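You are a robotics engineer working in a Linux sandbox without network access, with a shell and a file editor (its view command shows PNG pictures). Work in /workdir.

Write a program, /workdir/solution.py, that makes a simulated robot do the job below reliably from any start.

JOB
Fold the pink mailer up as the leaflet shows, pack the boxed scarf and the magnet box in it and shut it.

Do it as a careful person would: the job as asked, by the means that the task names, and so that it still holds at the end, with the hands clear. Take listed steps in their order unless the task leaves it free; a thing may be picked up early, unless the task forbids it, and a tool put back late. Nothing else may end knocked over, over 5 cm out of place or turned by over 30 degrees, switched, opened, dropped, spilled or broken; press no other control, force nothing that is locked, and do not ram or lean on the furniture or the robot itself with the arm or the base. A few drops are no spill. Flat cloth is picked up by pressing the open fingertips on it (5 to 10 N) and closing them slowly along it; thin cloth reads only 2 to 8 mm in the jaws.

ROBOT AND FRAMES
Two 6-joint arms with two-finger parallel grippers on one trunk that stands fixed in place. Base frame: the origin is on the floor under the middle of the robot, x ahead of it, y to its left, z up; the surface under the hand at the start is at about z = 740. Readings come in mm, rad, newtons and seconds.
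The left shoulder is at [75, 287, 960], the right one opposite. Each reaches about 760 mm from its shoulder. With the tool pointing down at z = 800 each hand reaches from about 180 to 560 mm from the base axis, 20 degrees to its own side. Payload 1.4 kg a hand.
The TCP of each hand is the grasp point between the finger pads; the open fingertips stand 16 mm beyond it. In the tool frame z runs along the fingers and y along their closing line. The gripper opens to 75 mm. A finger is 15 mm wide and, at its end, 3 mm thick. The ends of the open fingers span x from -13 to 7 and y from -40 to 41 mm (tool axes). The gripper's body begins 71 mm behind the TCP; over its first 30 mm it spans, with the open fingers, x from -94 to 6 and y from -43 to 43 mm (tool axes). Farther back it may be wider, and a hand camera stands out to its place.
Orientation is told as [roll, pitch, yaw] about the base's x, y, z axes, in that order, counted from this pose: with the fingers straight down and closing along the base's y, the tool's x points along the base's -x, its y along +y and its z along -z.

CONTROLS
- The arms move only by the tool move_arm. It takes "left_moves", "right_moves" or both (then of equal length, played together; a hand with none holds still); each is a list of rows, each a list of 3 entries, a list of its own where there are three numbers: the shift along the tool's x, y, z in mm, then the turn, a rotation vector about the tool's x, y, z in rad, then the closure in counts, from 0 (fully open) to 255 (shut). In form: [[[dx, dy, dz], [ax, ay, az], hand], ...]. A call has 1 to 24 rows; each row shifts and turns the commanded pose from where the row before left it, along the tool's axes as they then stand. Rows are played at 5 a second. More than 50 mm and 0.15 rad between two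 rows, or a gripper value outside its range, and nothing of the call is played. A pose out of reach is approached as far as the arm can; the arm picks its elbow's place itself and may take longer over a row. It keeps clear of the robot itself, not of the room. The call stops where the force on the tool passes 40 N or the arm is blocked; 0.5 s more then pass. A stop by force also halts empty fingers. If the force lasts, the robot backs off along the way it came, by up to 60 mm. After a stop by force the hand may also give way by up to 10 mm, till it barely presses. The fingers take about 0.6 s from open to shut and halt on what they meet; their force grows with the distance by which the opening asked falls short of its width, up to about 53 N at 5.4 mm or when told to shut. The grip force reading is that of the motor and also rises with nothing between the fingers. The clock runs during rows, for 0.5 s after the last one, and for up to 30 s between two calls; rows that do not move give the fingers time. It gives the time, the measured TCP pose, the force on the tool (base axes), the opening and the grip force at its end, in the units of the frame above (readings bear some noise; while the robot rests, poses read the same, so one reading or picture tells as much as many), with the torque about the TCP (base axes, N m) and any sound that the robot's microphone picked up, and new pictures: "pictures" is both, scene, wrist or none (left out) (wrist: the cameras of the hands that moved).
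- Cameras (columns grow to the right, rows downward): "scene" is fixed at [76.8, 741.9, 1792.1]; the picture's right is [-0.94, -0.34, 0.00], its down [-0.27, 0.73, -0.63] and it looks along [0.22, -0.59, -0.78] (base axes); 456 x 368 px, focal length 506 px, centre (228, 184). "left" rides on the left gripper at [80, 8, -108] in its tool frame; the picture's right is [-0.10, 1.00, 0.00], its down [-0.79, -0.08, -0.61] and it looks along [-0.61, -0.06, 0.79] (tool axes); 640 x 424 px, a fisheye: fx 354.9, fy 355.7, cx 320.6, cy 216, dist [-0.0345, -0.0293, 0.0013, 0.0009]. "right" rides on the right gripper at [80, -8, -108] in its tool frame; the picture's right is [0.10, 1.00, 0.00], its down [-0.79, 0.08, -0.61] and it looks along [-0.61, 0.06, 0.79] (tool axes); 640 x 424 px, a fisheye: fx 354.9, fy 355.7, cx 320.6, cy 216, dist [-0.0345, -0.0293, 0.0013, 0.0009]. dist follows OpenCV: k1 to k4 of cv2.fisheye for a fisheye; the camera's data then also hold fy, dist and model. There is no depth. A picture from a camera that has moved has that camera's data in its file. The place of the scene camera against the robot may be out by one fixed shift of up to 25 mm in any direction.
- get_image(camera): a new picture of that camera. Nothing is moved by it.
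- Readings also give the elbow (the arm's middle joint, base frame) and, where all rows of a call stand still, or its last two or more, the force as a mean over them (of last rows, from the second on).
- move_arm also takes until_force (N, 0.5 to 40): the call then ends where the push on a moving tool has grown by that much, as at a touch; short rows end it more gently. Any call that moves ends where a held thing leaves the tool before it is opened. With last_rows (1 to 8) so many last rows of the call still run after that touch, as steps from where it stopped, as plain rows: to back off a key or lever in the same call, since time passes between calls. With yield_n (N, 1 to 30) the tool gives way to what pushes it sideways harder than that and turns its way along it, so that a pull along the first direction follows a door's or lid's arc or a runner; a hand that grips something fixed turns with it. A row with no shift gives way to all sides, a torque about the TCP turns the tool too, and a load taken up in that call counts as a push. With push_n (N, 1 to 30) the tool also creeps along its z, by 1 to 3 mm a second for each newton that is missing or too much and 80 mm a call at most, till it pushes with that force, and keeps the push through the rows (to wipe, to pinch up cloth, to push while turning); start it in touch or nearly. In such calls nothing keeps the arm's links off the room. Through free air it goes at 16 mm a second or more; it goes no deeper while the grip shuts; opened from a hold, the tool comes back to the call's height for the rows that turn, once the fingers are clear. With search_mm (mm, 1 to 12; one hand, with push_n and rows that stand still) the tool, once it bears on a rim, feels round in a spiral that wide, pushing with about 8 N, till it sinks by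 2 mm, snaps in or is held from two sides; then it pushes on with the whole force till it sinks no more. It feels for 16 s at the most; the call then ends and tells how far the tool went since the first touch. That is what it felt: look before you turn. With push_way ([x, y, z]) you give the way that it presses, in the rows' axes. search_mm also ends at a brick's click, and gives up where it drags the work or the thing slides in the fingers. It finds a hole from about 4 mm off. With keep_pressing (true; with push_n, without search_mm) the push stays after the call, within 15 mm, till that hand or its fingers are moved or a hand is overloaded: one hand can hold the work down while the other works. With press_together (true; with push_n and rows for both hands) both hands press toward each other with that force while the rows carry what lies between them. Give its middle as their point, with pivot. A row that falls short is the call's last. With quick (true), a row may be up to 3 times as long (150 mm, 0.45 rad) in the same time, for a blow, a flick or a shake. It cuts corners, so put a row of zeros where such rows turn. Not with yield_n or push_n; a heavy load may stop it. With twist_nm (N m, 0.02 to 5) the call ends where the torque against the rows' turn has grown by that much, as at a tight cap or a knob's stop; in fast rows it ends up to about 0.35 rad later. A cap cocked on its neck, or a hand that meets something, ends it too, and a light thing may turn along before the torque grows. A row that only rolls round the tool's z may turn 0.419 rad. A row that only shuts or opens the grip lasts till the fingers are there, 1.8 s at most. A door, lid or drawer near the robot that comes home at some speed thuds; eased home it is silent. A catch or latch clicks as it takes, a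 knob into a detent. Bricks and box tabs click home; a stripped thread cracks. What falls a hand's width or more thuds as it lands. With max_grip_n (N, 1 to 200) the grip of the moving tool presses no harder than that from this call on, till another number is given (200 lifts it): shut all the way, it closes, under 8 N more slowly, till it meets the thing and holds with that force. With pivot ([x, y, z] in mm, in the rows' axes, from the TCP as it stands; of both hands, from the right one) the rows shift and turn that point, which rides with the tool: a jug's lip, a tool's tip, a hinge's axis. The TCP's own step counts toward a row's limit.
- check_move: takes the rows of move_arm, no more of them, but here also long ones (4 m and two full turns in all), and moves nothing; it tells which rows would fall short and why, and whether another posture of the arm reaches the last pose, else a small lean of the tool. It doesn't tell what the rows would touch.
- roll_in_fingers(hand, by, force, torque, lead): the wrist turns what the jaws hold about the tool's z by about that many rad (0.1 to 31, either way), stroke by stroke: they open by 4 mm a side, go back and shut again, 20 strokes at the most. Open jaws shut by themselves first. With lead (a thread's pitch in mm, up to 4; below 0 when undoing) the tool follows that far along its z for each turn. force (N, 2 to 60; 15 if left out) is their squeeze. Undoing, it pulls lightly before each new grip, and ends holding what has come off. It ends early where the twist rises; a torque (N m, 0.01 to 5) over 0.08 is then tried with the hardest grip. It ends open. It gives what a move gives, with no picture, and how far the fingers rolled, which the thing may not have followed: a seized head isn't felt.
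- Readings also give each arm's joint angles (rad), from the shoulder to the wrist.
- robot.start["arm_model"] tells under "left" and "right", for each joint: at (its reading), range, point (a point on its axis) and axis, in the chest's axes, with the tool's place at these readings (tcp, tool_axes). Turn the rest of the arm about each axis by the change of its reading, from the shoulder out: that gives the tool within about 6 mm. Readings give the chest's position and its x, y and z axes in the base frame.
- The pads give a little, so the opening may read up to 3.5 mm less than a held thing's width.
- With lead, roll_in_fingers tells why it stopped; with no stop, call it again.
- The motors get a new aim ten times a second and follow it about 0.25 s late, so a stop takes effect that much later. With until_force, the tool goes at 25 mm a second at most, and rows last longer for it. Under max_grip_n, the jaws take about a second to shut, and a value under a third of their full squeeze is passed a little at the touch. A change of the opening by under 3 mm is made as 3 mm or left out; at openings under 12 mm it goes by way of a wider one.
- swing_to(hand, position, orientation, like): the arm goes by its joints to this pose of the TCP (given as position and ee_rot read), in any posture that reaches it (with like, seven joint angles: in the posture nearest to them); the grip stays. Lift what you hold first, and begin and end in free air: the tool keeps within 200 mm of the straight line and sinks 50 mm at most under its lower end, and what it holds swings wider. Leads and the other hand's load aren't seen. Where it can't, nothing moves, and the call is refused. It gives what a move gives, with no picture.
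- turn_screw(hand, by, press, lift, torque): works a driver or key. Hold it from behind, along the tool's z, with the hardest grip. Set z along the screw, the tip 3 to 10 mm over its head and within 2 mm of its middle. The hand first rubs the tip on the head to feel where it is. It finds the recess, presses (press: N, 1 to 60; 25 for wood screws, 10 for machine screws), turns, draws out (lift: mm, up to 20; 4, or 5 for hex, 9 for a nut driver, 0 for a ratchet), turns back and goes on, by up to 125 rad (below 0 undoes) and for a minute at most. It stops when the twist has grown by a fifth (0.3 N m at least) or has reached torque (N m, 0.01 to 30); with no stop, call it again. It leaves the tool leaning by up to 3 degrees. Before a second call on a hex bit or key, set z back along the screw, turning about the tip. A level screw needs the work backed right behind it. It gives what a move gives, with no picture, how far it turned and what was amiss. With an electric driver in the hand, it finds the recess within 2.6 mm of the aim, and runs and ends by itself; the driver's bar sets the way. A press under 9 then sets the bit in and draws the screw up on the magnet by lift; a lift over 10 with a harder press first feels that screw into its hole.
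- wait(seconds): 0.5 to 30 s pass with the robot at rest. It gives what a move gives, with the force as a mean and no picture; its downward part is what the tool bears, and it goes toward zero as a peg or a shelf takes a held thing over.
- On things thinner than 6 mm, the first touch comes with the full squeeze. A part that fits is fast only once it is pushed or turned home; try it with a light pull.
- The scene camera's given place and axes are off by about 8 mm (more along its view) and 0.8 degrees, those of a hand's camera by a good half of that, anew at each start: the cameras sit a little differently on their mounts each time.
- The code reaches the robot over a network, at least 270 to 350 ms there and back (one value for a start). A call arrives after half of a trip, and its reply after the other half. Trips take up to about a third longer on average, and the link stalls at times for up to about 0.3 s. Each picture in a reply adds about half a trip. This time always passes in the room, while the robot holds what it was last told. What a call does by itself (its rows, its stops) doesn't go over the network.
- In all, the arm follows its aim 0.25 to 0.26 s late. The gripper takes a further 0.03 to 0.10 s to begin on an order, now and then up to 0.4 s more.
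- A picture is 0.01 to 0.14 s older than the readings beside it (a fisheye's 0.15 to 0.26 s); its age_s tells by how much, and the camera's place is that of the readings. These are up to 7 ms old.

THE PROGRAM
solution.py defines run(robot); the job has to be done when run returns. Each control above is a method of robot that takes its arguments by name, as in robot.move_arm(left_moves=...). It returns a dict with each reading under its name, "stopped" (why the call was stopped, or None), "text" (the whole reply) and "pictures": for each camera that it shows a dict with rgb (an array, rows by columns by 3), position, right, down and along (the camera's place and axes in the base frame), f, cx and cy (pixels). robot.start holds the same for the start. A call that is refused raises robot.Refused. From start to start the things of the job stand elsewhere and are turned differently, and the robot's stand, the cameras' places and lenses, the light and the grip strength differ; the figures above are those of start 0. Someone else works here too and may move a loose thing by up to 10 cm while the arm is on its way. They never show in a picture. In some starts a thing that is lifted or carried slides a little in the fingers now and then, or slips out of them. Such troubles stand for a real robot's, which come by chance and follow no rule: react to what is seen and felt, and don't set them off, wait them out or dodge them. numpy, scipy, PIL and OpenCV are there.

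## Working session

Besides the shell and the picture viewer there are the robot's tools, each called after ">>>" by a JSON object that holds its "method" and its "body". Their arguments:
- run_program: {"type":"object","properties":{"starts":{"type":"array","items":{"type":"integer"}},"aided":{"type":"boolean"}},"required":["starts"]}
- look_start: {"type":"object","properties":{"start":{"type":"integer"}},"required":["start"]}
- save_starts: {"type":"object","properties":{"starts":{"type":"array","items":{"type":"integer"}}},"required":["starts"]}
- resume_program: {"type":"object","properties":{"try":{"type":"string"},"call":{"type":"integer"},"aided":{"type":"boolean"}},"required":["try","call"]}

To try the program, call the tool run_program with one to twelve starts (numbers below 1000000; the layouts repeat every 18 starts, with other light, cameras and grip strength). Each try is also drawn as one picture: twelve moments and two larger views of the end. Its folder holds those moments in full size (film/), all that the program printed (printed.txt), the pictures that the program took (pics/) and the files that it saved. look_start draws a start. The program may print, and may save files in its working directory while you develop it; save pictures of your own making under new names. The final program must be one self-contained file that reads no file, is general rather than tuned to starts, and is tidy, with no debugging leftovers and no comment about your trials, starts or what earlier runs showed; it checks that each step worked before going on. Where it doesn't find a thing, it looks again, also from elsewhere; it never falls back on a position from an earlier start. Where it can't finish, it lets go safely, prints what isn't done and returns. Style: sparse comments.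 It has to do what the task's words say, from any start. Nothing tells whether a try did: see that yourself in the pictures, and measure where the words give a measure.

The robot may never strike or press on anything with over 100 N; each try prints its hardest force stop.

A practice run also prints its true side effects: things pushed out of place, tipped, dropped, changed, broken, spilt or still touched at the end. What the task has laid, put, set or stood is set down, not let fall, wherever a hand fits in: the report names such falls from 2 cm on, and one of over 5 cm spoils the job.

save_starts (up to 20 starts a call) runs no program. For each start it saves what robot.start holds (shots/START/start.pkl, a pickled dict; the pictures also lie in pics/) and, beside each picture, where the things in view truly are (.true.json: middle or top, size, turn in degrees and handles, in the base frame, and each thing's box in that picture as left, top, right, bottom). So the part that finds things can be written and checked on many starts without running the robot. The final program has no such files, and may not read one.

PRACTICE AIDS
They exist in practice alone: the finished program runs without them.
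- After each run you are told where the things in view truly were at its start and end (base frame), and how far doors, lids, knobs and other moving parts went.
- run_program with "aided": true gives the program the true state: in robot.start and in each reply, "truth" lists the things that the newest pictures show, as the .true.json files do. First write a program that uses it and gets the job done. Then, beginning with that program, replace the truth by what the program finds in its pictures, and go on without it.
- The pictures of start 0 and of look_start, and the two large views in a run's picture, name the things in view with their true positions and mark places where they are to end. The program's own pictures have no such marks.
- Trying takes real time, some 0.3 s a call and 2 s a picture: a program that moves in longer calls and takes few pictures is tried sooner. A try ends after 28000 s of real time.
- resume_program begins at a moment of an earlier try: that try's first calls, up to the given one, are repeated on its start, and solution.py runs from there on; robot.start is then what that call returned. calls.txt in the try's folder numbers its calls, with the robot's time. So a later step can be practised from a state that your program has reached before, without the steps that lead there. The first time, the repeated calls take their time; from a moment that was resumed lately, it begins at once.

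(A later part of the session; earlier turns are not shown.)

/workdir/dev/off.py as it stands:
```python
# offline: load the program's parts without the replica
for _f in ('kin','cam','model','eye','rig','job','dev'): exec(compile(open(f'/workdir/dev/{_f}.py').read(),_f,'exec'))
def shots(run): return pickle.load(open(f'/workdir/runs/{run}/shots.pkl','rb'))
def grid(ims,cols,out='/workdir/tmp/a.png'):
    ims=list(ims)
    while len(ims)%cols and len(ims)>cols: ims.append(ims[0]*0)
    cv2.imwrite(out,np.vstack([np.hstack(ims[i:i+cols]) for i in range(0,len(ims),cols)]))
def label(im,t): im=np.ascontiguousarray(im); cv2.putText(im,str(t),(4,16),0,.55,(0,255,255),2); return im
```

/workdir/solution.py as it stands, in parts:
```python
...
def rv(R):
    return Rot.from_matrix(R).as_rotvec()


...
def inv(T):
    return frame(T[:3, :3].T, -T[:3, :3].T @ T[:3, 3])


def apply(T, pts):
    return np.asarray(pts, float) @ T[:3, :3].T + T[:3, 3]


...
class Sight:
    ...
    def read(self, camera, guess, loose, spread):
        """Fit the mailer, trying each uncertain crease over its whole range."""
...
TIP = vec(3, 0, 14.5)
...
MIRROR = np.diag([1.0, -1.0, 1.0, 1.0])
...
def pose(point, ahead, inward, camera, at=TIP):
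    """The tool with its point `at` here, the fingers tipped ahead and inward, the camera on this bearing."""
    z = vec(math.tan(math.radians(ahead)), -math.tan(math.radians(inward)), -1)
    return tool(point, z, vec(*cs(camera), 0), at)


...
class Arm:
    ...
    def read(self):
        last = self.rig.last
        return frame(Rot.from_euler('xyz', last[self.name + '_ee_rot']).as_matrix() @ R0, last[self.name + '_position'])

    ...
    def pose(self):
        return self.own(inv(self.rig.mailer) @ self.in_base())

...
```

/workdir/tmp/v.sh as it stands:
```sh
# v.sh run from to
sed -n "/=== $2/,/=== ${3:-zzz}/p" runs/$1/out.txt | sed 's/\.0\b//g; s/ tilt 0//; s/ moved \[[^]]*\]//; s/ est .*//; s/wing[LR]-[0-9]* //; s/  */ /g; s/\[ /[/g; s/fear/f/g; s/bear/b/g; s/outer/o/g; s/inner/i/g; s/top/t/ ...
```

```bash
cd /workdir && sh tmp/v.sh 037_start2 s_ears1 | grep -v -e '^ File' -e '^ *~' | head -70
```

```text
=== s_ears1 call 180 t 354 fR-22 fL96 F77 bL96 bR-15 B72 wingL-15
 182 l look 134/171 tip [-9.3 49. 21.5] fR-22 fL96 F77 bL96 bR-15 B72 M [424,-27] 1
 188 r look 260/296 WRONG fL97/87 tip [-4.3 194.2 122.9] fR-22 fL87 F77 bL96 bR-15 B72 M [424,-27] 1
 190 r look 118/156 WRONG fL97/87 tip [-97.9 145.4 25.2] fR-22 fL87 F77 bL96 bR-15 B72 M [424,-27] 1
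 199 r swept tip [-42.8 56.6 23.5] o 0 g 44.3 F [-0.5,0.3,-1.7] fR161 fL86 F79 bL96 bR-15 B72 M [424,-28] 1
 203 r look 263/302 WRONG fL97/86 tip [-0.2 186.8 120.8] fR96 fL86 F77 bL96 bR-15 B72 M [425,-28] 1
 205 r nudged tip [43.3 111.5 124.3] o 0 g 44.7 F [9.6,-1.5,-0.8] fR96 fL86 F77 bL96 bR-15 B93 lid3 wingR10 M [425,-28] 1
 208 r look 219/290 WRONG fL98/86 tip [-4.5 184.4 122.6] fR96 fL86 F77 bL96 bR-15 B89 M [425,-28] 1
 210 r look 112/124 WRONG fL98/85 tip [81.8 144.8 34.2] fR96 fL85 F77 bL96 bR-15 B89 M [425,-28] 1
 218 r swept tip [43.7 56.2 22.2] o 0 g 44.9 F [1.5,-0.7,1] fR96 fL85 F77 bL96 bR163 B71 M [426,-29] 1
 222 r look 251/300 WRONG fL99/84 tip [8.1 189. 118.3] fR96 fL84 F77 bL96 bR97 B71 M [426,-29] 1
 224 r nudged tip [-53.4 73.6 43. ] o 0 g 44 F [-6.5,0.5,1.2] fR96 fL71 F90 bL96 bR97 B71 M [430,-28] 3
 227 r look 293/363 WRONG fL100/71 tip [-3. 190.1 119.9] fR96 fL71 F90 bL96 bR97 B71 M [430,-28] 3
 229 r nudged tip [47.9 115.6 117.5] o 0 g 44.7 F [9.6,-0.5,0.3] fR96 fL71 F90 bL96 bR97 B92 lid2 wingR6 M [430,-28] 3
 232 r look 197/282 WRONG fL100/71 tip [4. 188.8 114.5] fR96 fL71 F90 bL96 bR97 B89 M [430,-29] 3
=== s_ears2 call 233 t 475 fR96 fL71 F90 bL96 bR97 B89 wingL-15
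 235 r look 146/227 WRONG fL100/71 tip [8.2 190.1 119.2] fR96 fL71 F90 bL96 bR97 B89 M [430,-29] 3
 237 r look 136/193 WRONG fL100/71 tip [10.6 206.2 27.6] fR96 fL71 F90 bL96 bR97 B89 M [430,-29] 3
 242 r down tip [-0.7 196.7 5.8] o 55.4 g 0.1 F [1.2,0.2,12.5] fR96 fL70 F90 bL96 bR97 B89 M [431,-29] 3
 243 r preloaded tip [-0.6 184.3 3.6] o 56 g 2.2 F [-5,-7.1,10.4] fR96 fL70 F90 bL96 bR97 B89 M [431,-29] 3
 245 r pried tip [1.4 139.9 82. ] o 55.6 g 0 F [0.1,-0.9,-3.5] fR96 fL70 tR2 iR-2 F89 bL96 bR97 B89 M [431,-29] 3
 247 r look 112/190 WRONG fL101/70 tip [-0.1 204.7 90.2] fR96 fL70 tR2 iR-2 F89 bL96 bR97 B89 M [431,-29] 3
 249 r look 125/180 WRONG fL101/70 tip [-1.8 206.4 27.9] fR96 fL70 tR2 iR-2 F89 bL96 bR97 B89 M [431,-29] 3
 254 r down tip [0.6 195.2 5.1] o 55.4 g 0.1 F [0.2,-0.3,13.6] fR96 fL70 tR2 iR-2 F89 bL96 bR97 B89 M [431,-29] 2
 255 r preloaded tip [0.9 184.2 3.1] o 56.2 g 3.1 F [-4.7,-8.6,7.2] fR96 fL70 tR2 iR-2 F89 bL96 bR97 B89 M [431,-29] 2
 257 r pried tip [2.1 143.6 81.1] o 55.6 g 0.6 F [0.2,-1.5,-3.6] fR96 fL70 oR14 tR42 iR14 F89 bL96 bR97 B89 M [431,-29] 2
 259 r look 124/186 WRONG fL101/70 wingL-22/-15 tip [-0.2 204.4 90. ] fR96 fL70 oR14 tR17 F89 bL96 bR97 B89 M [431,-29] 2
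 261 r look 176/274 WRONG fL101/70 tip [-14.5 233. 20. ] fR96 fL70 tR17 F89 bL96 bR97 B89 M [431,-29] 2
 264 r roll tip [-3.2 100.6 74.8] o 64.4 g 0.2 F [2.9,0.3,0.9] fR96 fL68 oR87 tR34 iR5 F89 bL96 bR97 B89 M [433,-28] 3
 265 r look 36/137 NOTFOUND WRONG fL101/68 tip [-3.2 100.6 74.8] fR96 fL68 oR87 tR34 iR5 F89 bL96 bR97 B89 M [433,-28] 3
 266 r roll tip [24.1 68.1 29.1] o 30.1 g 0.6 F [-2.4,-2.3,5.1] fR94 fL67 oR90 tR99 iR52 F89 bL96 bR94 B89 M [433,-28] 3
 267 r roll tip [24.2 73.5 28.4] o 17.5 g 35.4 F [-1.7,-2.1,7.3] fR92 fL67 oR90 tR79 iR88 F89 bL96 bR92 B89 M [433,-28] 3
 268 r landed 49 tip [23.9 75. 28.6] o 14.6 g 19.7 F [0.4,0,5.3] fR92 fL67 oR90 tR73 iR98 F89 bL96 bR92 B89 M [433,-28] 3
 270 r pinched tip [24.3 79.3 27.1] o 8.8 g 26.5 F [-0.3,-0.5,10.5] fR90 fL67 oR90 tR70 iR110 F89 bL96 bR90 B89 M [433,-28] 3
 272 r eased 16 50.4 tip [19.2 79.7 19.3] o 13.3 g 3.5 F [-4,-3,12.6] fR91 fL67 oR90 tR69 iR110 F88 bL95 bR91 B89 M [434,-29] 3
 274 r pinched tip [19.5 80.3 18.6] o 8.6 g 28.9 F [-3.5,-1.5,14.5] fR90 fL68 oR90 tR72 iR108 F87 bL95 bR90 B87 M [434,-29] 3
 ! 276 heard: click,click
 276 r eased 19 51.9 tip [20.2 79.3 18.2] o 12.8 g 0.5 F [-4.3,-1,17.4] fR90 fL68 oR90 tR89 iR91 F87 bL95 bR90 B88 M [434,-29] 3
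 283 r latched tip [18.8 80.7 14.2] o 8.8 g 28.8 F [-6.3,-2.6,30.3] fR90 fL67 oR90 tR90 iR91 F87 bL95 bR90 B88 M [435,-29] 3
=== s_side1 call 284 t 570 fR90 fL67 oR90 tR90 iR91 F87 bL95 bR90 B88 wingL-15
 289 l look 168/280 tip [1. 191.3 116.8] fR90 fL77 oR90 tR90 iR91 F88 bL95 bR90 B88 M [436,-29] 3 tilt 1
 291 l look 101/130 tip [-73.3 159.9 27.3] fR90 fL77 oR90 tR90 iR91 F88 bL95 bR90 B88 M [436,-29] 3 tilt 1
 295 l swept tip [-23.9 68.5 21.1] o 0 g 46.2 F [-3.9,2.4,2.9] fR90 fL132 oR90 tR90 iR90 F88 bL95 bR90 B88 M [437,-29] 3 tilt 1
 299 l look 162/271 WRONG F81/88 tip [1.7 190.5 120.8] fR90 fL96 oR90 tR90 iR90 front88 bL95 bR90 B88 M [437,-29] 3 tilt 1
 301 l nudged tip [-56.1 72.9 42. ] o 0 g 45.9 F [-8.2,3.6,4.8] fR90 fL96 oR90 tR90 iR90 F89 bL95 bR90 B88 M [440,-30] 1 tilt 1
 304 l look 180/274 tip [-1.4 189.9 118.2] fR90 fL96 oR90 tR90 iR90 F89 bL95 bR90 B88 M [440,-29] 2 tilt 1
 306 l look 112/174 tip [8.5 203.3 26.8] fR90 fL96 oR90 tR90 iR90 F89 bL95 bR90 B88 M [440,-29] 2 tilt 1
 309 l down tip [2. 196.1 0.2] o 56.2 g 0.1 F [-4,1,18] fR90 fL96 oR90 tR90 iR90 F89 bL95 bR90 B88 M [440,-29] 2 tilt 1
 310 l preloaded tip [4.2 185. -1.5] o 56.7 g 2.6 F [-6.6,8.6,8.6] fR90 fL96 tL2 iL3 oL-3 oR90 tR90 iR90 F89 bL95 bR90 B88 M [440,-29] 2 tilt 1
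 312 l pried tip [7.3 149.1 76.5] o 56.5 g 0.6 F [1.8,2.2,-3.2] fR90 fL96 tL34 iL14 oL14 oR90 tR90 iR90 F89 bL95 bR90 B88 M [441,-29] 2 tilt 1
 314 l look 114/197 tip [0.4 203.9 90.4] fR90 fL96 tL12 oL14 oR90 tR90 iR90 F89 bL95 bR90 B88 M [441,-29] 2 tilt 1
 316 l look 96/222 NOTFOUND tip [-15.1 233.8 15.6] fR90 fL96 tL12 oR90 tR90 iR90 F89 bL95 bR90 B88 M [441,-29] 2 tilt 1
 319 l roll tip [1.1 101.3 74.2] o 64.4 g 0.1 F [0.1,2.7,3] fR90 fL96 tL44 iL8 oL78 oR90 tR90 iR90 F89 bL95 bR90 B88 M [444,-36] 1 tilt 1
 320 l look 56/161 NOTFOUND WRONG tL33/43 oL85/78 tip [1.1 101.3 74.2] fR90 fL96 tL43 iL8 oL78 oR90 tR90 iR90 F89 bL95 bR90 B88 M [444,-36] 1 tilt 1
 321 l roll tip [27.8 68.7 28.3] o 30.1 g 0.2 F [-2.3,1.3,4.6] fR90 fL95 tL99 iL47 oL90 oR90 tR90 iR90 F89 bL94 bR90 B88 M [445,-35] 1 tilt 1
 322 l roll tip [27.8 76.2 27.9] o 17.3 g 36.5 F [-2.4,2.7,2.4] fR90 fL89 tL88 iL76 oL89 oR90 tR90 iR90 F89 bL89 bR90 B88 M [444,-35] 1 tilt 1
 323 l landed 48.2 tip [27.9 76.5 27.3] o 16.7 g 33.6 F [1.2,-0.8,4.6] fR90 fL90 tL85 iL81 oL89 oR90 tR90 iR90 F89 bL89 bR90 B88 M [444,-35] 1 tilt 1
 325 l pinched tip [27.8 77.7 25.6] o 15.8 g 27.4 F [-4.3,1.8,15.4] fR90 fL90 tL80 iL87 oL90 oR90 tR90 iR90 F89 bL90 bR90 B88 M [445,-35] 1 tilt 1
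 327 l eased 16 50.8 tip [27.5 77.8 24.7] o 14.6 g 18.2 F [-7,4.3,18.2] fR90 fL90 tL76 iL94 oL90 oR90 tR90 iR90 F89 bL90 bR90 B88 M [445,-36] 1 tilt 1
 329 l pinched tip [28. 78.1 24.8] o 14 g 28.2 F [-8.2,3.3,18.3] fR90 fL90 tL74 iL96 oL90 oR90 tR90 iR90 F89 bL90 bR90 B88 M [445,-36] 0 tilt 1
 331 l eased 19 48.2 tip [15.1 77.8 8.2] o 16.2 g 29.3 F [-5,6.1,20.1] fR90 fL93 tL72 iL99 oL90 oR90 tR90 iR90 F89 bL93 bR90 B88 M [444,-35] 1 tilt 1
 333 l pinched tip [15.5 78.4 8. ] o 15.5 g 25.5 F [-6.1,6.5,21.3] fR90 fL93 tL72 iL100 oL90 oR90 tR90 iR90 F89 bL93 bR90 B88 M [444,-35] 1 tilt 1
 335 l eased 22 48.7 tip [14.7 78.2 8.7] o 14.2 g 17.3 F [-2.9,3.1,18.8] fR90 fL92 tL71 iL102 oL90 oR90 tR90 iR90 F89 bL92 bR90 B88 M [444,-35] 1 tilt 2
 337 l pinched tip [16.1 79.6 8.1] o 13.7 g 27.5 F [-8.7,6.5,22] fR90 fL92 tL70 iL104 oL90 oR90 tR90 iR90 F89 bL92 bR90 B88 M [445,-35] 1 tilt 2
 339 l eased 22 50.1 tip [17.8 80.8 10.4] o 14.2 g 0.5 F [-2.6,0.3,16.7] fR90 fL91 tL69 iL107 oL90 oR90 tR90 iR90 F89 bL91 bR90 B88 M [445,-35] 1 tilt 2
TraceB (most recent call last):
 f(j); j.mark(f.__name__)
 def s_side2(j): w = j.arms[j.first]; j.unhold(w); j.roll_side(w)
 return self.latch(arm)
 raise Trouble('a side did not latch')
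```

```bash
cd /workdir && sh tmp/v.sh 037_start9 s_ears2 | grep -v -e '^ File' -e '^ *~' | cut -c1-150 | head -50; ls runs/037_start9 runs/037_start9/film; sed -n 270,274p runs/037_start9/calls.txt | cut -c1-300
```

```text
=== s_ears2 call 237 t 487 fL85 fR94 F90 bL92 bR90 B89
 239 l look 138/241 tip [8.1 191. 115. ] fL85 fR94 F90 bL92 bR90 B89 M [420,76] -4
 241 l look 91/128 tip [-69. 158.7 27.4] fL85 fR94 F90 bL92 bR90 B89 M [421,76] -4
 245 l swept tip [-26.3 66. 16.6] o 0 g 0 F [-4.1,1.6,1.4] fL119 fR94 F86 bL92 bR90 B89 M [421,76] -4
 249 l look 135/237 tip [8.9 189.1 116.9] fL86 fR94 F85 bL92 bR90 B89 M [421,77] -4
 251 l nudged tip [-58. 68.7 42.9] o 0 g 0.1 F [-7.4,0.6,3.8] fL86 fR94 F92 bL92 bR90 B89 M [421,77] -4
 254 l look 136/237 tip [9.9 187.2 112.6] fL86 fR94 F90 bL92 bR90 B89 M [421,77] -4
 256 l look 105/142 tip [4.2 202. 22.3] fL86 fR94 F90 bL92 bR90 B89 M [421,77] -4
 261 l down tip [0.3 194.4 6.8] o 55.8 g 0 F [0.9,1.9,14.2] fL86 fR94 F90 bL92 bR90 B89 M [421,77] -4
 262 l preloaded tip [1.3 184.7 5. ] o 56.1 g 2.3 F [-2.5,6.2,9.5] fL86 fR94 F90 bL92 bR90 B89 M [422,77] -4
 264 l pried tip [4.6 141.4 87.1] o 55.8 g 0 F [0.3,0.7,-3.6] fL86 fR94 F90 bL92 bR90 B89 M [422,77] -4
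 266 l look 110/171 tip [-1.5 202.9 88.1] fL86 fR94 F90 bL92 bR90 B89 M [422,77] -4
 268 l look 109/144 tip [-0.6 208.3 29.7] fL86 fR94 F90 bL92 bR90 B89 M [422,77] -4
 272 l down tip [0.9 196.9 6.5] o 55.8 g 0 F [1,0.5,9.8] fL86 fR94 F90 bL92 bR90 B89 M [422,77] -4
 273 l preloaded tip [1.5 182.4 4.5] o 56.4 g 4 F [-0.9,8.3,5.3] fL86 fR94 F90 bL92 bR90 B89 M [422,77] -4
 275 l pried tip [4.4 134.1 86.6] o 55.8 g 0 F [0.5,0,-3.2] fL86 fR94 tL2 F90 iL-2 bL92 bR89 B89 M [422,77] -4
 277 l look 116/174 tip [-2. 203. 85.8] fL86 fR94 tL2 F90 iL-2 bL92 bR89 B89 M [422,77] -4
 279 l look 118/163 tip [-1.1 206.9 33.3] fL86 fR94 tL2 F90 iL-2 bL92 bR89 B89 M [422,78] -4
 283 l down tip [0.3 196.2 5.6] o 55.8 g 0.1 F [0.6,1.3,12.6] fL86 fR94 tL2 F90 iL-2 bL92 bR89 B89 M [422,78] -4
 284 l preloaded tip [1.1 185.9 4.1] o 56.4 g 2.5 F [-3.1,6.6,9.8] fL86 fR94 tL2 F90 iL-2 bL92 bR89 B89 M [422,78] -4
 286 l pried tip [2. 144.8 83.8] o 56.1 g 0.8 F [0.4,2.9,-2.7] fL86 fR94 oL15 tL36 F90 iL14 bL92 bR89 B89 M [423,78] -4
 288 l look 104/169 tip [-1.6 205.1 87.1] fL86 fR94 tL12 F90 bL92 bR89 B89 M [423,78] -4
 290 l look 112/210 tip [-9.4 232.4 23.9] fL86 fR94 tL12 F90 bL92 bR89 B89 M [423,78] -4
 293 l roll tip [-1.4 100.9 72.9] o 64.3 g 0.1 F [3.3,2.2,-0.9] fL89 fR94 oL86 tL36 F89 iL4 bL92 bR89 B88 M [425,77] -5
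 294 l look 52/147 NOTFOUND WRONG fL83/89 tip [-1.4 100.9 72.9] fL89 fR94 oL85 tL36 F89 iL4 bL92 bR89 B88 M [425,77] -5
 295 l roll tip [20.9 63.4 26.5] o 30.3 g 1.5 F [-4.4,-0.4,5.4] fL89 fR94 oL89 tL98 F89 iL62 bL89 bR89 B88 M [425,77] -5
 ! 296 stped in row 5 (left hand): the held thing left the tool; the commanded pose is now the measured one
 296 l roll tip [23.1 66.5 28.1] o 12.2 g 12.3 F [-2.2,0.4,1.9] fL90 fR93 oL90 tL71 F89 iL104 bL90 bR89 B88 M [426,78] -5
 297 l landed 47.5 tip [24.2 66.2 25.2] o 11.6 g 7.1 F [-0.8,-0.6,5.2] fL90 fR92 oL90 tL70 F89 iL107 bL90 bR89 B88 M [426,78] -5
 299 l pinched tip [25.8 66.6 20. ] o 10.2 g 26.9 F [-2.3,-1.5,12.2] fL90 fR91 oL90 tL70 F89 iL109 bL90 bR89 B88 M [426,78] -5
 ! 301 stped in row 6 (left hand): the force on the tool passed its limit at 45 N (the readings are from after the st); the commanded pose is now the 
 302 l eased 16 51.6 tip [30.6 64.8 23.2] o 12.9 g 0.5 F [-5,2.5,11.4] fL90 fR84 oL90 tL69 F89 iL109 bL90 bR89 B88 M [428,78] -6
 304 l pinched tip [32.1 65.2 26.1] o 10.2 g 26.9 F [0.8,-0.1,13.8] fL90 fR82 oL90 tL70 F88 iL109 bL90 bR89 B88 M [428,78] -6
 ! 306 stped in row 2 (right hand): the force on the tool passed its limit at 40 N (the readings are from after the st); the commanded pose is now the
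 307 l eased 19 57.3 tip [35.2 65.3 30.2] o 13.3 g 0.1 F [-3.4,0,6.9] fL90 fR80 oL90 tL69 F88 iL110 bL90 bR89 B88 M [429,78] -5
 309 l pinched tip [36. 66.3 34.4] o 10.5 g 26.2 F [5.1,-2.6,7.3] fL90 fR79 oL90 tL70 F88 iL109 bL90 bR89 B88 M [430,79] -6
 ! 310 stped in row 3 (left hand): the force on the tool passed its limit at 52 N (the readings are from after the st); the commanded pose is now the 
 ! 312 stped in row 5 (left hand): the force on the tool passed its limit at 53 N (the readings are from after the st); the commanded pose is now the 
 313 l eased 22 66.5 tip [39.8 68.5 40.7] o 11.6 g 49.6 F [-1.4,2.9,11.1] fL89 fR80 oL90 tL71 F87 iL104 bL89 bR89 B88 M [438,82] -5 tilt 2
 ! 314 stped in row 4 (left hand): the force on the tool passed its limit at 47 N (the readings are from after the st); the commanded pose is now the 
 316 l pinched tip [39.1 71.6 43.2] o 11.2 g 28.8 F [-6.3,1.4,16.3] fL90 fR80 oL90 tL70 F87 iL106 bL90 bR89 B88 M [439,83] -4 tilt 4
 ! 317 stped in row 3 (left hand): the force on the tool passed its limit at 43 N (the readings are from after the st); the commanded pose is now the 
 ! 319 stped in row 4 (left hand): the force on the tool passed its limit at 58 N (the readings are from after the st); the commanded pose is now the 
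 320 l eased 22 71.7 tip [36.3 75.7 51.6] o 12.6 g 3.2 F [-5.7,4,15.7] fL90 fR80 oL90 tL72 F91 iL100 bL90 bR89 B86 M [440,87] -2
TraceB (most recent call last):
 f(j); j.mark(f.__name__)
 def s_side1(j): j.roll_side(j.arms[j.first].other)
 return self.latch(arm)
 raise Trouble('a side did not latch')
<run_path>.Trouble: a side did not latch
runs/037_start9:
calls.txt
film
film.png
out.txt
pics
printed.txt
shots.pkl
solution.py
states.pkl

runs/037_start9/film:
00_0s.png
01_23s.png
02_57s.png
03_80s.png
04_110s.png
05_140s.png
06_202s.png
07_260s.png
08_330s.png
09_415s.png
10_572s.png
11_651s.png
270 552.0 s move_arm
271 553.2 s move_arm
272 555.0 s move_arm
273 557.0 s move_arm
274 562.7 s move_arm
```

```bash
cd /workdir && sh tmp/v.sh 037_start16 s_ears2 | grep -v -e '^ File' -e '^ *~' | grep -v "look" | sed 's/ o / o/; s/ g / g/' | cut -c1-150 | head -60; echo; sh tmp/v.sh 037_start10 s_ears2 | grep -v -e '^ File' -e '^ *~' | grep -v "look" | sed 's/ o / o/; s/ g / g/' | cut -c1-150 | head -60
```

```text
=== s_ears2 call 254 t 532 fR85 F90 fL88 bR91 B88 bL94 wingL-22
 262 r swept tip [-27.5 69.3 19.2] o0 g37.1 F [-3.4,-1,2] fR115 F87 fL88 bR91 B88 bL94 M [400,-85] -2
 274 r swept tip [-42.8 57.4 20.9] o0 g37.6 F [2.8,-1.7,-3.7] fR149 F78 fL87 bR91 B88 bL94 M [400,-85] -2
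 280 r nudged tip [-58.8 70.7 45.6] o0 g37.7 F [-3.9,0,2.5] fR89 F86 fL87 bR91 B88 bL94 M [400,-86] -2
 289 r down tip [1.2 195. 8.4] o55.4 g0 F [4.8,-0.7,-1.4] fR89 F86 fL87 bR91 B88 bL94 M [401,-86] -2
 290 r preloaded tip [1. 182.8 6.2] o56.1 g2 F [-4.5,-7.5,2.7] fR89 F86 fL87 bR91 B88 bL94 M [401,-86] -2
 292 r pried tip [-0.6 138.3 90.2] o55.4 g0 F [0.1,-2,-4.4] fR89 F86 fL87 bR91 B88 bL94 M [401,-86] -2
 300 r down tip [0.8 195.4 7.1] o55.2 g0.1 F [2.4,-0.2,3.6] fR89 F86 fL87 bR91 B88 bL94 M [401,-86] -2
 301 r preloaded tip [0.9 181.4 5. ] o56.1 g3.5 F [-4.9,-8.1,3.3] fR89 F86 fL87 bR91 B88 bL94 M [401,-86] -2
 303 r pried tip [0.6 140.3 87.7] o55.6 g0.8 F [0,-2.3,-2.8] fR89 F86 oR17 tR38 fL87 iR14 bR91 B88 bL94 M [401,-86] -2
 310 r roll tip [-2.1 104.2 71. ] o64 g0 F [1.8,-1.5,-0.1] fR89 F86 oR87 tR27 fL86 iR3 bR91 B88 bL94 M [402,-87] -2
 312 r roll tip [23.6 64.6 26.5] o30.2 g1.1 F [-3.8,-0.3,4.5] fR90 F86 oR90 tR98 fL85 iR61 bR91 B88 bL94 M [402,-87] -2
 ! 313 stped in row 4 (right hand): the held thing left the tool; the commanded pose is now the measured one
 313 r roll tip [24.5 70.8 26.9] o13 g1.6 F [-1.2,1.8,2.2] fR90 F86 oR90 tR75 fL83 iR105 bR90 B88 bL94 M [402,-87] -2
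 ! 314 heard: click,click
 314 r landed 48 tip [24.7 68. 13.4] o12.8 g0.4 F [-13.3,-2.3,28.6] fR90 F87 oR90 tR87 fL82 iR92 bR90 B88 bL94 M [403,-87] -2
 316 r pinched tip [22.9 69. 14.7] o9.7 g27.4 F [-4.2,2.6,17.6] fR89 F87 oR90 tR89 fL81 iR92 bR90 B88 bL94 M [403,-87] -2
 318 r eased 16 49.3 tip [21.6 68.9 17. ] o12.8 g1.6 F [1.6,0.8,-2.6] fR89 F87 oR90 tR88 fL80 iR91 bR90 B88 bL94 M [403,-87] -2
 ! 321 stped in row 3 (right hand): the force on the tool passed its limit at 42 N (the readings are from after the st); the commanded pose is now the
 326 r latched tip [29.5 67. 18.7] o9.9 g25 F [-8.2,-4,30.1] fR89 F87 oR90 tR90 fL63 iR90 bR90 B88 bL94 M [408,-87] 0
 ! 327 stped (right hand): the force on the tool passed its limit at 41 N (the readings are from after the st); the commanded pose is now the measured
=== s_side1 call 327 t 683 fR89 F87 oR90 tR90 fL64 iR90 bR90 B88 bL94 wingL-22
 339 l down tip [21.5 187.7 6.1] o55.9 g0.2 F [-1.5,0.3,11.4] fR90 F88 oR90 tR91 fL83 iR90 oL-3 bR90 B88 bL94 M [411,-87] -1 tilt 2
 340 l preloaded tip [23.4 179. 4.6] o56.3 g1.9 F [-5.8,7,7.5] fR90 F88 oR90 tR91 fL83 iR90 oL-3 bR90 B88 bL94 M [412,-87] -1 tilt 2
 342 l pried tip [19.2 143.9 82.5] o55.9 g0.2 F [0.5,0.4,-3.7] fR90 F88 oR90 tR91 fL83 iR90 oL-2 bR90 B88 bL94 M [412,-87] -1 tilt 2
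 351 l down tip [16.4 190.3 1. ] o55.9 g0.1 F [-1.8,-0.2,9.8] fR90 F88 oR90 tR91 fL83 iR90 oL-3 bR90 B88 bL94 M [412,-87] -1 tilt 2
 352 l preloaded tip [17.9 176.7 -0.3] o56.1 g1.3 F [-4.5,5.1,5.2] fR90 F88 oR90 tR91 fL83 iR90 oL-3 bR90 B88 bL94 M [412,-87] -1 tilt 2
 354 l pried tip [14.5 139.1 78.5] o55.9 g0 F [0.4,0.6,-3.6] fR90 F88 oR90 tR91 fL83 iR90 oL-2 bR90 B88 bL94 M [413,-87] -1 tilt 2
 363 l down tip [14. 190.7 -0.1] o55.9 g0 F [-0.5,0.9,9.7] fR90 F88 oR90 tR91 fL83 iR90 oL-4 bR90 B88 bL94 M [413,-86] -1 tilt 2
 364 l preloaded tip [15.4 183.2 -1.6] o56.3 g1.6 F [-5.1,8,6.6] fR90 F88 oR90 tR91 fL83 iR90 oL-4 bR90 B88 bL94 M [413,-87] -1 tilt 2
 366 l pried tip [13.5 144.1 77.5] o55.9 g0.1 F [-0.5,1.3,-3.2] fR90 F88 oR90 tR91 fL83 iR90 oL-2 bR90 B88 bL94 M [413,-86] -1 tilt 2
 375 l down tip [10.1 193.1 -4.2] o55.9 g0 F [-0.7,-0.3,7.3] fR90 F88 oR90 tR91 fL83 iR90 oL-2 bR90 B88 bL94 M [413,-86] 0 tilt 2
 376 l preloaded tip [13.3 181.3 -7.6] o56.5 g2.5 F [-3.7,12,4.6] fR90 F88 oR90 tR91 fL83 iR90 oL-4 bR90 B88 iL2 bL94 M [414,-91] -1 tilt 2
 378 l pried tip [14.3 142.7 72.3] o56.1 g0.7 F [2.6,1.3,-3.6] fR90 F88 oR90 tR91 fL83 iR90 oL16 bR90 B88 tL36 iL14 bL94 M [414,-92] -1 tilt 2
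 385 l roll tip [10.8 103.2 94.7] o64.5 g0.1 F [0.5,0.2,2.9] fR90 F88 oR90 tR91 fL89 iR90 oL83 bR90 B88 tL27 iL6 bL94 M [414,-94] 0 tilt 2
 387 l roll tip [42.4 71.9 64.3] o29.6 g0.5 F [-0.9,4.8,6.6] fR90 F88 oR90 tR91 fL94 iR90 oL90 bR90 B88 tL79 iL11 bL94 M [416,-97] -2 tilt 2
 388 l roll tip [42.7 80.3 63.7] o13.4 g0.5 F [0.8,-0.8,3.3] fR90 F88 oR90 tR91 fL94 iR90 oL90 bR90 B88 tL89 iL7 bL94 M [416,-97] -2 tilt 2
 389 l landed 56.6 tip [42.6 80.6 62.5] o13.4 g1.5 F [-0.8,-0.4,8.6] fR90 F88 oR90 tR91 fL94 iR90 oL90 bR90 B88 tL89 iL6 bL94 M [416,-97] -2 tilt 2
 ! 391 stped in row 2 (left hand): the held thing left the tool; the commanded pose is now the measured one
 392 l pinched tip [29. 79.2 63.4] o0 g14.1 F [1.5,-2.5,3.7] fR90 F88 oR90 tR91 fL95 iR90 oL82 bR90 B88 tL96 iL5 bL94 M [417,-98] -2 tilt 2
 394 l eased 16 54.2 tip [30.8 72.1 59.5] o12.8 g0.1 F [-2.2,-1.1,17] fR90 F88 oR90 tR91 fL95 iR90 oL82 bR90 B88 tL94 iL10 bL94 M [416,-98] -2 tilt 2
 396 l pinched tip [31.6 72.9 58.5] o0 g0 F [-0.6,-2.7,14.3] fR90 F88 oR90 tR91 fL95 iR90 oL82 bR90 B88 tL92 iL14 bL94 M [416,-98] -2 tilt 1
 398 l eased 19 53 tip [22.3 67.9 33.4] o12.4 g0.1 F [-1.3,-3.5,16.7] fR90 F88 oR90 tR91 fL89 iR90 oL89 bR90 B88 tL98 iL52 bL89 M [413,-93] -1 tilt 1
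 400 l pinched tip [20.8 68.9 27.2] o0 g0.1 F [-0.3,-4.9,13.2] fR90 F88 oR90 tR91 fL89 iR90 oL89 bR90 B89 tL98 iL50 bL89 M [413,-93] -1 tilt 1
 402 l eased 22 54.6 tip [21.9 62.7 28. ] o12.2 g0 F [-3.3,-4.8,23.9] fR90 F88 oR90 tR91 fL89 iR90 oL89 bR90 B89 tL98 iL49 bL89 M [413,-92] -1 tilt 1
 404 l pinched tip [21.2 67.2 24.2] o0 g0.1 F [-2.7,-5.1,16.3] fR90 F88 oR90 tR91 fL89 iR90 oL89 bR90 B89 tL98 iL48 bL89 M [413,-92] -1 tilt 2
 406 l eased 22 54.7 tip [22.2 58.8 23.7] o11.8 g0.1 F [-0.6,-9.8,20.8] fR90 F88 oR90 tR91 fL89 iR90 oL89 bR90 B89 tL99 iL51 bL89 M [414,-90] -1 tilt 
TraceB (most recent call last):
 f(j); j.mark(f.__name__)
 def s_side2(j): w = j.arms[j.first]; j.unhold(w); j.roll_side(w)
 return self.latch(arm)
 raise Trouble('a side did not latch')
<run_path>.Trouble: a side did not latch

=== s_ears2 call 310 t 650 fR94 fL82 bL89 bR93 F80 B89 wingL-8
 314 r nudged tip [-58.4 73.7 44.5] o0 g37.4 F [-8.4,-1.8,2.9] fR94 fL70 bL89 bR93 F90 B89 M [401,-140] 2
 323 r down tip [1.4 195.2 6.7] o55.8 g0.1 F [1.5,0,10] fR94 fL69 bL89 bR93 F89 B89 M [401,-140] 2
 324 r preloaded tip [2.7 186.1 4.1] o56.6 g3.1 F [1.6,-9,6.7] fR94 fL69 bL89 bR93 F89 B89 M [401,-140] 2
 326 r pried tip [4. 144.2 85.2] o56.2 g1 F [0.2,-2.1,-4.4] iR15 fR94 tR36 oR17 fL70 bL89 bR93 F89 B89 M [401,-140] 2
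 333 r roll tip [-1.5 100.2 73.7] o64.3 g0.1 F [2.7,-3.6,-1.4] iR4 fR94 tR30 oR88 fL67 bL89 bR93 F89 B89 M [403,-140] 3
 335 r roll tip [21.7 67.4 24.5] o29.9 g0.9 F [-2.8,0.5,3.1] iR54 fR92 tR98 oR90 fL67 bL89 bR92 F89 B89 M [403,-140] 3
 336 r roll tip [22.4 75.4 24.9] o13.3 g15.8 F [-0.2,1.8,1.6] iR102 fR90 tR71 oR90 fL67 bL89 bR90 F89 B88 M [403,-140] 3
 ! 337 stped in row 1 (right hand): the held thing left the tool; the commanded pose is now the measured one
 ! 338 heard: click,click
 338 r landed 46.6 tip [22.3 78.2 9.9] o13.2 g0.1 F [-12.3,-0.2,26.9] iR90 fR90 tR90 oR90 fL71 bL89 bR90 F87 B88 M [403,-141] 2
 340 r pinched tip [19.3 77.2 11.2] o8.9 g30.9 F [-7.1,-2.4,23.2] iR91 fR90 tR90 oR90 fL70 bL89 bR90 F88 B88 M [404,-141] 3
 342 r eased 16 48.2 tip [17. 79.1 13.2] o13 g0.4 F [2.4,0,-3.3] iR90 fR90 tR90 oR90 fL70 bL89 bR90 F88 B88 M [404,-141] 2
 ! 345 stped in row 3 (right hand): the force on the tool passed its limit at 44 N (the readings are from after the st); the commanded pose is now the
 350 r latched tip [27.1 77. 14.7] o9 g27.4 F [-5.3,-1.9,27.4] iR92 fR90 tR88 oR90 fL52 bL89 bR90 F88 B88 M [410,-140] 5
=== s_side1 call 351 t 730 iR93 fR90 tR88 oR90 fL52 bL89 bR90 F88 B88 wingL-8
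 ! 352 stped in row 1 (right hand): the force on the tool passed its limit at 44 N (the readings are from after the st); the commanded pose is now the
 ! 354 stped in row 2 (right hand): the force on the tool passed its limit at 47 N (the readings are from after the st); the commanded pose is now the
 366 l down tip [2.6 196.1 -5.6] o55.4 g0.1 F [-0.2,-0.1,2.6] iR93 fR90 tR88 oR90 fL74 bL89 bR90 F88 B88 M [442,-135] 5 tilt 10
 367 l preloaded tip [3.6 185.3 -4.7] o55.8 g1.3 F [-4.3,10,4.3] iR93 fR90 tR88 oR90 tL-2 fL74 iL3 bL89 bR90 F88 B88 M [443,-136] 4 tilt 10
 369 l pried tip [2.4 149.6 77. ] o55.8 g0.4 F [-4.1,5.7,-1.6] iR93 fR90 tR88 oR90 oL18 tL29 fL74 iL14 bL89 bR90 F88 B88 M [447,-139] 2 tilt 10
 376 l roll tip [-0.1 102.2 74.6] o64.6 g0 F [-3.1,3.3,2.2] iR93 fR90 tR88 oR90 oL2 tL9 fL74 bL89 bR90 F88 B88 M [445,-138] 3 tilt 10
 385 l roll tip [2.6 102. 72.9] o64 g0.1 F [-3,3,2.8] iR93 fR90 tR88 oR90 oL2 tL9 fL74 bL89 bR90 F88 B89 M [445,-137] 4 tilt 10
 395 l swept tip [-24.7 65.8 20.9] o0 g40.1 F [-3.1,2.7,1.8] iR93 fR90 tR88 oR90 oL2 tL9 fL165 bL89 bR90 F88 B89 M [445,-136] 4 tilt 10
 405 l swept tip [25.5 65.5 23.8] o0 g39.4 F [-1.9,1.8,2.9] iR93 fR90 tR88 oR90 oL3 tL9 fL96 bL128 bR90 F88 B89 M [444,-136] 4 tilt 10
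 418 l swept tip [41.6 57.2 22.1] o0 g39.2 F [-3.9,4.6,1.8] iR93 fR90 tR88 oR90 oL3 tL9 fL96 bL157 bR90 F88 B89 M [445,-136] 3 tilt 10
 427 l roll tip [2. 101.5 72.8] o64 g0.1 F [-3.3,4.7,3.1] iR93 fR90 tR88 oR90 oL3 tL9 fL96 bL94 bR90 F88 B89 M [445,-136] 4 tilt 10
TraceB (most recent call last):
 try: job = cls(robot); body(job)
 f(j); j.mark(f.__name__)
 def s_side2(j): w = j.arms[j.first]; j.unhold(w); j.roll_side(w)
 raise Trouble('a side wall would not rise')
<run_path>.Trouble: a side wall would not rise
```

```bash
cd /workdir && sh tmp/v.sh 037_start13 s_front | grep -v -e '^ File' -e '^ *~' | cut -c1-140 | head -36; echo; sh tmp/v.sh 037_start10 s_ears1 s_ears2 | grep -v -e '^ File' -e '^ *~' | cut -c1-140 | head -40
```

```text
=== s_F call 128 t 252 fL-23 fR-7 bL-15 bR-11 front90 B81 wingR-31
 130 l look 64/86 tip [-13.1 55. 21.5] fL-23 fR-7 bL-15 bR-11 F90 B81 M [422,27] -4
 136 r look 234/276 tip [10.1 193.5 115.5] fL-23 fR-7 bL-15 bR-11 F90 B81 M [422,27] -4
 138 r look 81/127 tip [-82.8 149.8 27.4] fL-23 fR-7 bL-15 bR-11 F90 B81 M [422,27] -4
 144 r swept tip [-41.6 56. 21.6] o 0 g 42 F [2,0.8,-0.2] fL-23 fR155 bL-15 bR-11 F77 B81 M [422,26] -4
 148 r look 284/334 tip [2.1 186.2 115.1] fL-23 fR92 bL-15 bR-11 F77 B81 M [423,26] -4
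 150 r look 109/128 tip [86.8 144.7 28.5] fL-23 fR92 bL-15 bR-11 F77 B81 M [423,26] -4
 158 r swept tip [41.6 56.6 21.4] o 0 g 41.7 F [-3.2,-2.6,1.8] fL-23 fR92 bL-15 bR158 F77 B74 M [423,26] -4
 162 r look 237/296 tip [3.1 186.2 116. ] fL-23 fR92 bL-15 bR94 F77 B74 M [423,26] -4
 164 r nudged tip [67.4 106. 122.8] o 0 g 42.5 F [9.9,0.2,0.3] fL-23 fR92 bL-15 bR94 F77 B92 M [423,26] -4
 167 r look 162/264 tip [4.7 188.2 118.2] fL-23 fR92 bL-15 bR94 F77 B88 M [424,25] -4
 169 r look 70/98 WRONG bR60/94 tip [75.9 162.8 30.1] fL-23 fR92 bL-15 bR94 F77 B88 M [424,25] -4
 177 r swept tip [44.3 56.3 22.9] o 0 g 41.8 F [1.8,0.3,-4.1] fL-23 fR92 bL-15 bR160 F77 B73 M [424,25] -4
 181 r look 240/304 tip [3.7 188.2 117.8] fL-23 fR92 bL-14 bR96 F77 B73 M [424,25] -4
 183 r nudged tip [66.4 112.2 122.9] o 0 g 42.3 F [8.9,-0.3,-0.3] fL-23 fR92 bL-14 bR96 F77 B92 M [424,25] -4
 186 r look 170/288 tip [3.7 188.7 118.6] fL-23 fR92 bL-14 bR96 F77 B88 M [424,25] -4
 188 r look 66/86 WRONG bR63/96 tip [77.3 162.6 29.5] fL-23 fR92 bL-14 bR96 F77 B88 M [425,25] -4
 196 r swept tip [42.9 56.4 23.3] o 0 g 42.4 F [-2.5,-2,0.9] fL-23 fR92 bL-14 bR158 F77 B73 M [425,24] -4
 200 r look 242/307 tip [4.9 188.3 117.6] fL-23 fR92 bL-14 bR96 F77 B73 M [425,24] -4
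 202 r nudged tip [64.4 111.6 122. ] o 0 g 42.1 F [10.5,-0.4,-0.8] fL-23 fR92 bL-14 bR96 F77 B92 M [425,24] -4
 205 r look 167/283 tip [3.4 187.1 117.4] fL-23 fR92 bL-14 bR96 F77 B88 M [425,24] -4
 207 r look 64/87 WRONG bR58/96 tip [80.3 161.4 30.4] fL-23 fR92 bL-14 bR96 F77 B88 M [425,24] -5
 214 r swept tip [41.6 57.1 22.7] o 0 g 42.4 F [-3.7,-2.7,4.5] fL-23 fR92 bL-14 bR155 F77 B74 M [426,24] -5
 218 r look 250/310 tip [7.1 185.9 117.5] fL-23 fR92 bL-14 bR96 F77 B74 M [426,24] -5
 220 r look 68/88 WRONG bR58/96 tip [84.8 159.4 24.4] fL-23 fR92 bL-14 bR96 F77 B74 M [426,24] -5
 227 r swept tip [43.1 57.5 22.4] o 0 g 42.6 F [-2.1,-1.1,3.7] fL-22 fR92 bL-14 bR159 F77 B72 M [426,23] -5
 231 r look 258/316 tip [3.7 188.2 115.6] fL-22 fR92 bL-14 bR96 F77 B72 M [426,23] -5
 233 r look 62/78 WRONG bR59/96 tip [82.4 162.7 25. ] fL-22 fR92 bL-14 bR96 F77 B72 M [426,23] -5
 240 r swept tip [43.2 55.8 23.3] o 0 g 42.2 F [-3.7,-1.6,4] fL-22 fR91 bL-14 bR159 F77 B72 M [427,23] -5
 244 r look 252/307 tip [4.6 187.3 113.5] fL-22 fR91 bL-14 bR96 F77 B72 M [427,23] -5
 246 r look 67/88 WRONG bR60/96 tip [83.5 162.6 24. ] fL-22 fR91 bL-14 bR96 F77 B72 M [427,23] -5
 253 r swept tip [43.4 55.7 24.3] o 0 g 42.6 F [-4.2,-1.9,3.4] fL-22 fR91 bL-14 bR159 F77 B72 M [427,23] -5
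 257 r look 248/302 tip [3.6 189.6 116.7] fL-22 fR91 bL-14 bR96 F77 B72 M [427,23] -5
 259 r look 70/100 WRONG bR58/96 tip [83.2 158.3 27.2] fL-22 fR91 bL-14 bR96 F77 B72 M [427,22] -5
 266 r swept tip [42.5 55.7 22.6] o 0 g 42.5 F [1.2,-0.2,2.1] fL-22 fR91 bL-14 bR158 F77 B72 M [428,22] -5
TraceB (most recent call last):

=== s_ears1 call 212 t 416 fR-23 fL92 bL90 bR-13 F80 B72 wingL-8
 214 l look 178/206 tip [-6.5 51.3 24.2] fR-23 fL92 bL90 bR-13 F80 B72 M [396,-135] 2
 220 r look 276/316 WRONG fL93/85 tip [-7.2 192.8 118.5] fR-23 fL85 bL90 bR-13 F80 B72 M [396,-135] 2
 222 r look 114/158 WRONG fL93/85 tip [-103.8 141.8 25.2] fR-23 fL85 bL90 bR-13 F80 B72 M [396,-135] 2
 231 r swept tip [-41.7 56.1 23.1] o 0 g 37.3 F [3.7,1.2,-3.2] fR160 fL82 bL90 bR-13 F80 B72 M [396,-135] 2
 235 r look 266/320 WRONG fL94/82 tip [1.5 192.1 116.5] fR95 fL82 bL90 bR-13 F80 B72 M [397,-136] 2
 237 r nudged tip [41.5 114.6 123.7] o 0 g 37.3 F [7.5,-1,0.6] fR95 fL82 bL90 bR-13 F80 B92 wingR9 lid6 M [397,-136] 2
 240 r look 162/268 WRONG fL94/82 tip [-5.6 188.9 121. ] fR95 fL82 bL90 bR-13 F80 B88 M [397,-136] 2
 242 r look 103/119 WRONG fL94/82 tip [80.6 149.5 35. ] fR95 fL82 bL90 bR-13 F80 B88 M [397,-136] 2
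 250 r swept tip [43.7 57.4 21.1] o 0 g 37.8 F [-1,-0.9,-3.1] fR95 fL82 bL90 bR158 F80 B73 M [397,-137] 2
 254 r look 242/295 WRONG fL95/82 tip [2.9 189.5 120.2] fR95 fL82 bL90 bR93 F80 B73 M [398,-137] 2
 256 r nudged tip [44.9 113.7 123.4] o 0 g 37.1 F [8.4,-0.1,0.2] fR95 fL82 bL90 bR93 F80 B92 wingR7 lid4 M [398,-137] 2
 259 r look 160/298 WRONG fL96/82 tip [2. 187.6 121.8] fR95 fL82 bL90 bR93 F80 B89 M [398,-137] 2
 261 r look 87/128 WRONG fL96/82 bR52/93 tip [72. 160.2 32.7] fR95 fL82 bL90 bR93 F80 B89 M [398,-137] 2
 266 r swept tip [43.3 57.6 25.4] o 0 g 37.2 F [-4.1,-0.3,2.7] fR94 fL82 bL90 bR151 F80 B73 M [398,-137] 2
 270 r look 247/310 WRONG fL99/82 tip [2.9 188.6 121.2] fR94 fL82 bL90 bR93 F80 B73 M [398,-138] 2
 272 r nudged tip [44.8 113.8 123.8] o 0 g 37.1 F [8.5,-1.1,-0.8] fR94 fL82 bL90 bR93 F80 B92 wingR7 lid4 M [399,-138] 2
 275 r look 152/286 WRONG fL99/82 tip [0.8 187.1 121.1] fR94 fL82 bL89 bR93 F80 B89 M [399,-138] 2
 277 r look 87/124 WRONG fL99/82 bR53/93 tip [73.9 160.2 32.5] fR94 fL82 bL89 bR93 F80 B89 M [399,-138] 2
 282 r swept tip [44.6 58. 24.2] o 0 g 37.8 F [-4.1,0.2,3.7] fR94 fL82 bL89 bR152 F80 B73 M [399,-138] 2
 286 r look 251/332 WRONG fL104/82 tip [2.5 189.4 120.7] fR94 fL82 bL89 bR93 F80 B73 M [399,-139] 2
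 288 r nudged tip [45.5 114.4 123.9] o 0 g 37.8 F [8.4,-1.6,0] fR94 fL82 bL89 bR93 F80 B92 wingR7 lid4 M [399,-139] 2
 291 r look 172/295 WRONG fL105/82 tip [1. 188.7 122.7] fR94 fL82 bL89 bR93 F80 B89 M [400,-139] 2
 293 r look 82/104 WRONG fL105/82 bR69/93 tip [74. 160.7 32.4] fR94 fL82 bL89 bR93 F80 B89 M [400,-139] 2
 300 r swept tip [44.5 57.2 23.1] o 0 g 37.9 F [-0.5,-0.6,3.1] fR94 fL82 bL89 bR153 F80 B71 M [400,-139] 2
 304 r look 234/298 WRONG fL108/82 tip [3.3 188.6 118.9] fR94 fL82 bL89 bR93 F80 B71 M [400,-140] 2
 306 r nudged tip [44.8 113.5 120.7] o 0 g 37.4 F [8.4,-0.9,0] fR94 fL82 bL89 bR93 F80 B92 wingR7 lid4 M [400,-140] 2
 309 r look 188/294 WRONG fL108/82 tip [3.8 186.9 119.1] fR94 fL82 bL89 bR93 F80 B89 M [400,-140] 2
=== s_ears2 call 310 t 650 fR94 fL82 bL89 bR93 F80 B89 wingL-8
```

```bash
cd /workdir && cat > tmp/q.py <<'E'
exec(open('/workdir/dev/off.py').read())
C=pose((0,190,120),5,30,170)
for s in (0,16,10,2):
    print('start',s); last=None
    for z in shots(f'037_start{s}'):
        if z.get('by',[''])[-1]=='inspect':
            H=z['camera']@inv(z['lens'])
            if z['arm']=='right': H=MIRROR@H@MIRROR
            t=f"{z['n']}{z['arm'][0]} {np.degrees(rv(H[:3,:3]@C[:3,:3].T)).round().astype(int)} {(apply(H,TIP)-apply(C,TIP)).round().astype(int)}"
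            if z['arm']!=last or z['arm']=='left' and z['n']>280: print('  ',t)
            last=z['arm']
E
python tmp/q.py; grep -n "def pry" -A22 runs/036_start0/solution.py | head -26; grep -hE "down|preloaded|pried" runs/036_start{0,2,7,9}/out.txt | sed 's/ [fb]ear.*//' | grep -A2 -E "down tip \[ *-?[0-9.]+ +19" | head -24
```

```text
start 0
   137l [ 1 -1  0] [ 5  1 -7]
   182r [ 0 -2  0] [ 6  5 -1]
   295l [-3 -4  0] [ 6 -7 -6]
   305l [-4 -4  1] [-3  2 12]
start 16
   149l [ 1 -1  0] [ 5  3 -5]
   188r [ 1 -1 -1] [ 2  3 -1]
   332l [-3 -6  0] [ 9 -5 -6]
start 10
   165l [ 0 -2  0] [ 8  2 -3]
   220r [ 1 -1 -1] [-5  3  0]
   359l [1 0 0] [-1  2 -4]
   380l [ 0 -1  1] [ 7 -3  1]
   389l [ 0 -1  1] [10 -1 -2]
   399l [0 0 1] [ 4 -1 -2]
   409l [-1  0  1] [ 2 -6  2]
   422l [ 0 -1  2] [ 9 -4  0]
start 2
   148l [ 1 -1  0] [ 7  2 -4]
   188r [ 1 -1 -1] [-1  3  0]
   289l [ 1 -1  0] [ 1  1 -2]
   299l [ 0 -1  1] [ 6  2 -1]
   304l [ 1 -1  1] [ 7  1 -1]
859:    def pry(self, arm, x, edge, lift, ahead, preload, opening=75):
860-        """Lift a flap off the table by the friction of one finger pad on its cut edge; lift has rows of up, inward."""
861-        def at(gap, z):
862-            return pose((x, edge + gap, z), ahead, 7, 188, vec(7, opening / 2, 14.5))
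863-        arm.go(at(25, 85), at(10, 60), at(7, 13), opening=opening, still=2)
864-        self.look(arm)
865-        arm.settle(at(4, 4), tries=1)
866-        arm.press(7, rows=5)
867-        self.note(arm, 'down', False)
868-        arm.press(3, by=(0, -preload, 0), rows=5)
869-        self.note(arm, 'preloaded', False)
870-        inward, top = self.mailer[:3, 1] * -arm.s, lift[-1][0]
871-        path = [shifted(arm.aim, inward * along(lift, up)[0] + UP * up) for up in span(6, top, 3.5)]
872-        self.play({arm: [(T, arm.grip) for T in path + path[-1:]]})
873-        self.note(arm, 'pried')
874-        arm.sag = np.zeros(6)
875-        arm.go(at(14, top + 2), still=1)
876-        arm.level(0)
877-        self.look(arm)
878-
879:    def pry_ear(self, arm, end):
880-        for preload in (20, 26, 32):
881-            self.pry(arm, end * 80, 134.5, EAR_LIFT, 18 if end > 0 else 5, preload)
882-            if arm.angle('bear' if end > 0 else 'fear') > 10:
883-                return
884-        raise Trouble('an ear would not lift off the table')
 225 r down tip [  1.5 193.1   5.7] o 55.4 g 0.1 F [-3.4, 0.5, 12.7]
 226 r preloaded tip [  2.  184.2   3.9] o 56.2 g 2.7 F [-0.6, -6.5, 4.7]
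 228 r pried tip [  3.4 146.1  82.7] o 55.8 g 0.3 F [0.4, -2.0, -3.6]
--
 204 r down tip [ -0.2 192.4   5.4] o 55.4 g 0.0 F [-0.5, 0.1, 14.5]
 205 r preloaded tip [  0.2 184.2   3.8] o 56.0 g 2.9 F [-4.4, -7.0, 5.2]
 207 r pried tip [  1.7 146.   82. ] o 55.6 g 0.9 F [1.0, -2.9, -3.1]
--
 226 r down tip [ -0.2 192.1   6.6] o 55.3 g 0.1 F [0.9, -0.2, 8.0]
 227 r preloaded tip [  0.6 187.    3.9] o 56.0 g 2.7 F [0.0, -7.1, 8.0]
 229 r pried tip [  2.5 146.1  82.8] o 55.7 g 1.4 F [2.4, -1.8, -2.8]
--
 212 l down tip [  0.7 192.5   4.5] o 55.4 g 0.0 F [-1.4, 0.3, 15.2]
 213 l preloaded tip [  2.  184.3   3.4] o 56.1 g 2.8 F [3.2, 6.4, 5.9]
 215 l pried tip [  4.1 146.6  83.1] o 55.8 g 0.9 F [2.9, 1.8, -2.3]
--
 257 r down tip [  3.2 190.9   0.1] o 56.1 g 0.0 F [-1.3, 0.9, 18.0]
 258 r preloaded tip [  5.5 178.2  -1.2] o 56.8 g 2.8 F [-4.8, -9.9, 3.8]
 260 r pried tip [  4.2 135.5  82.6] o 56.4 g 0.1 F [0.2, -1.2, -2.0]
```

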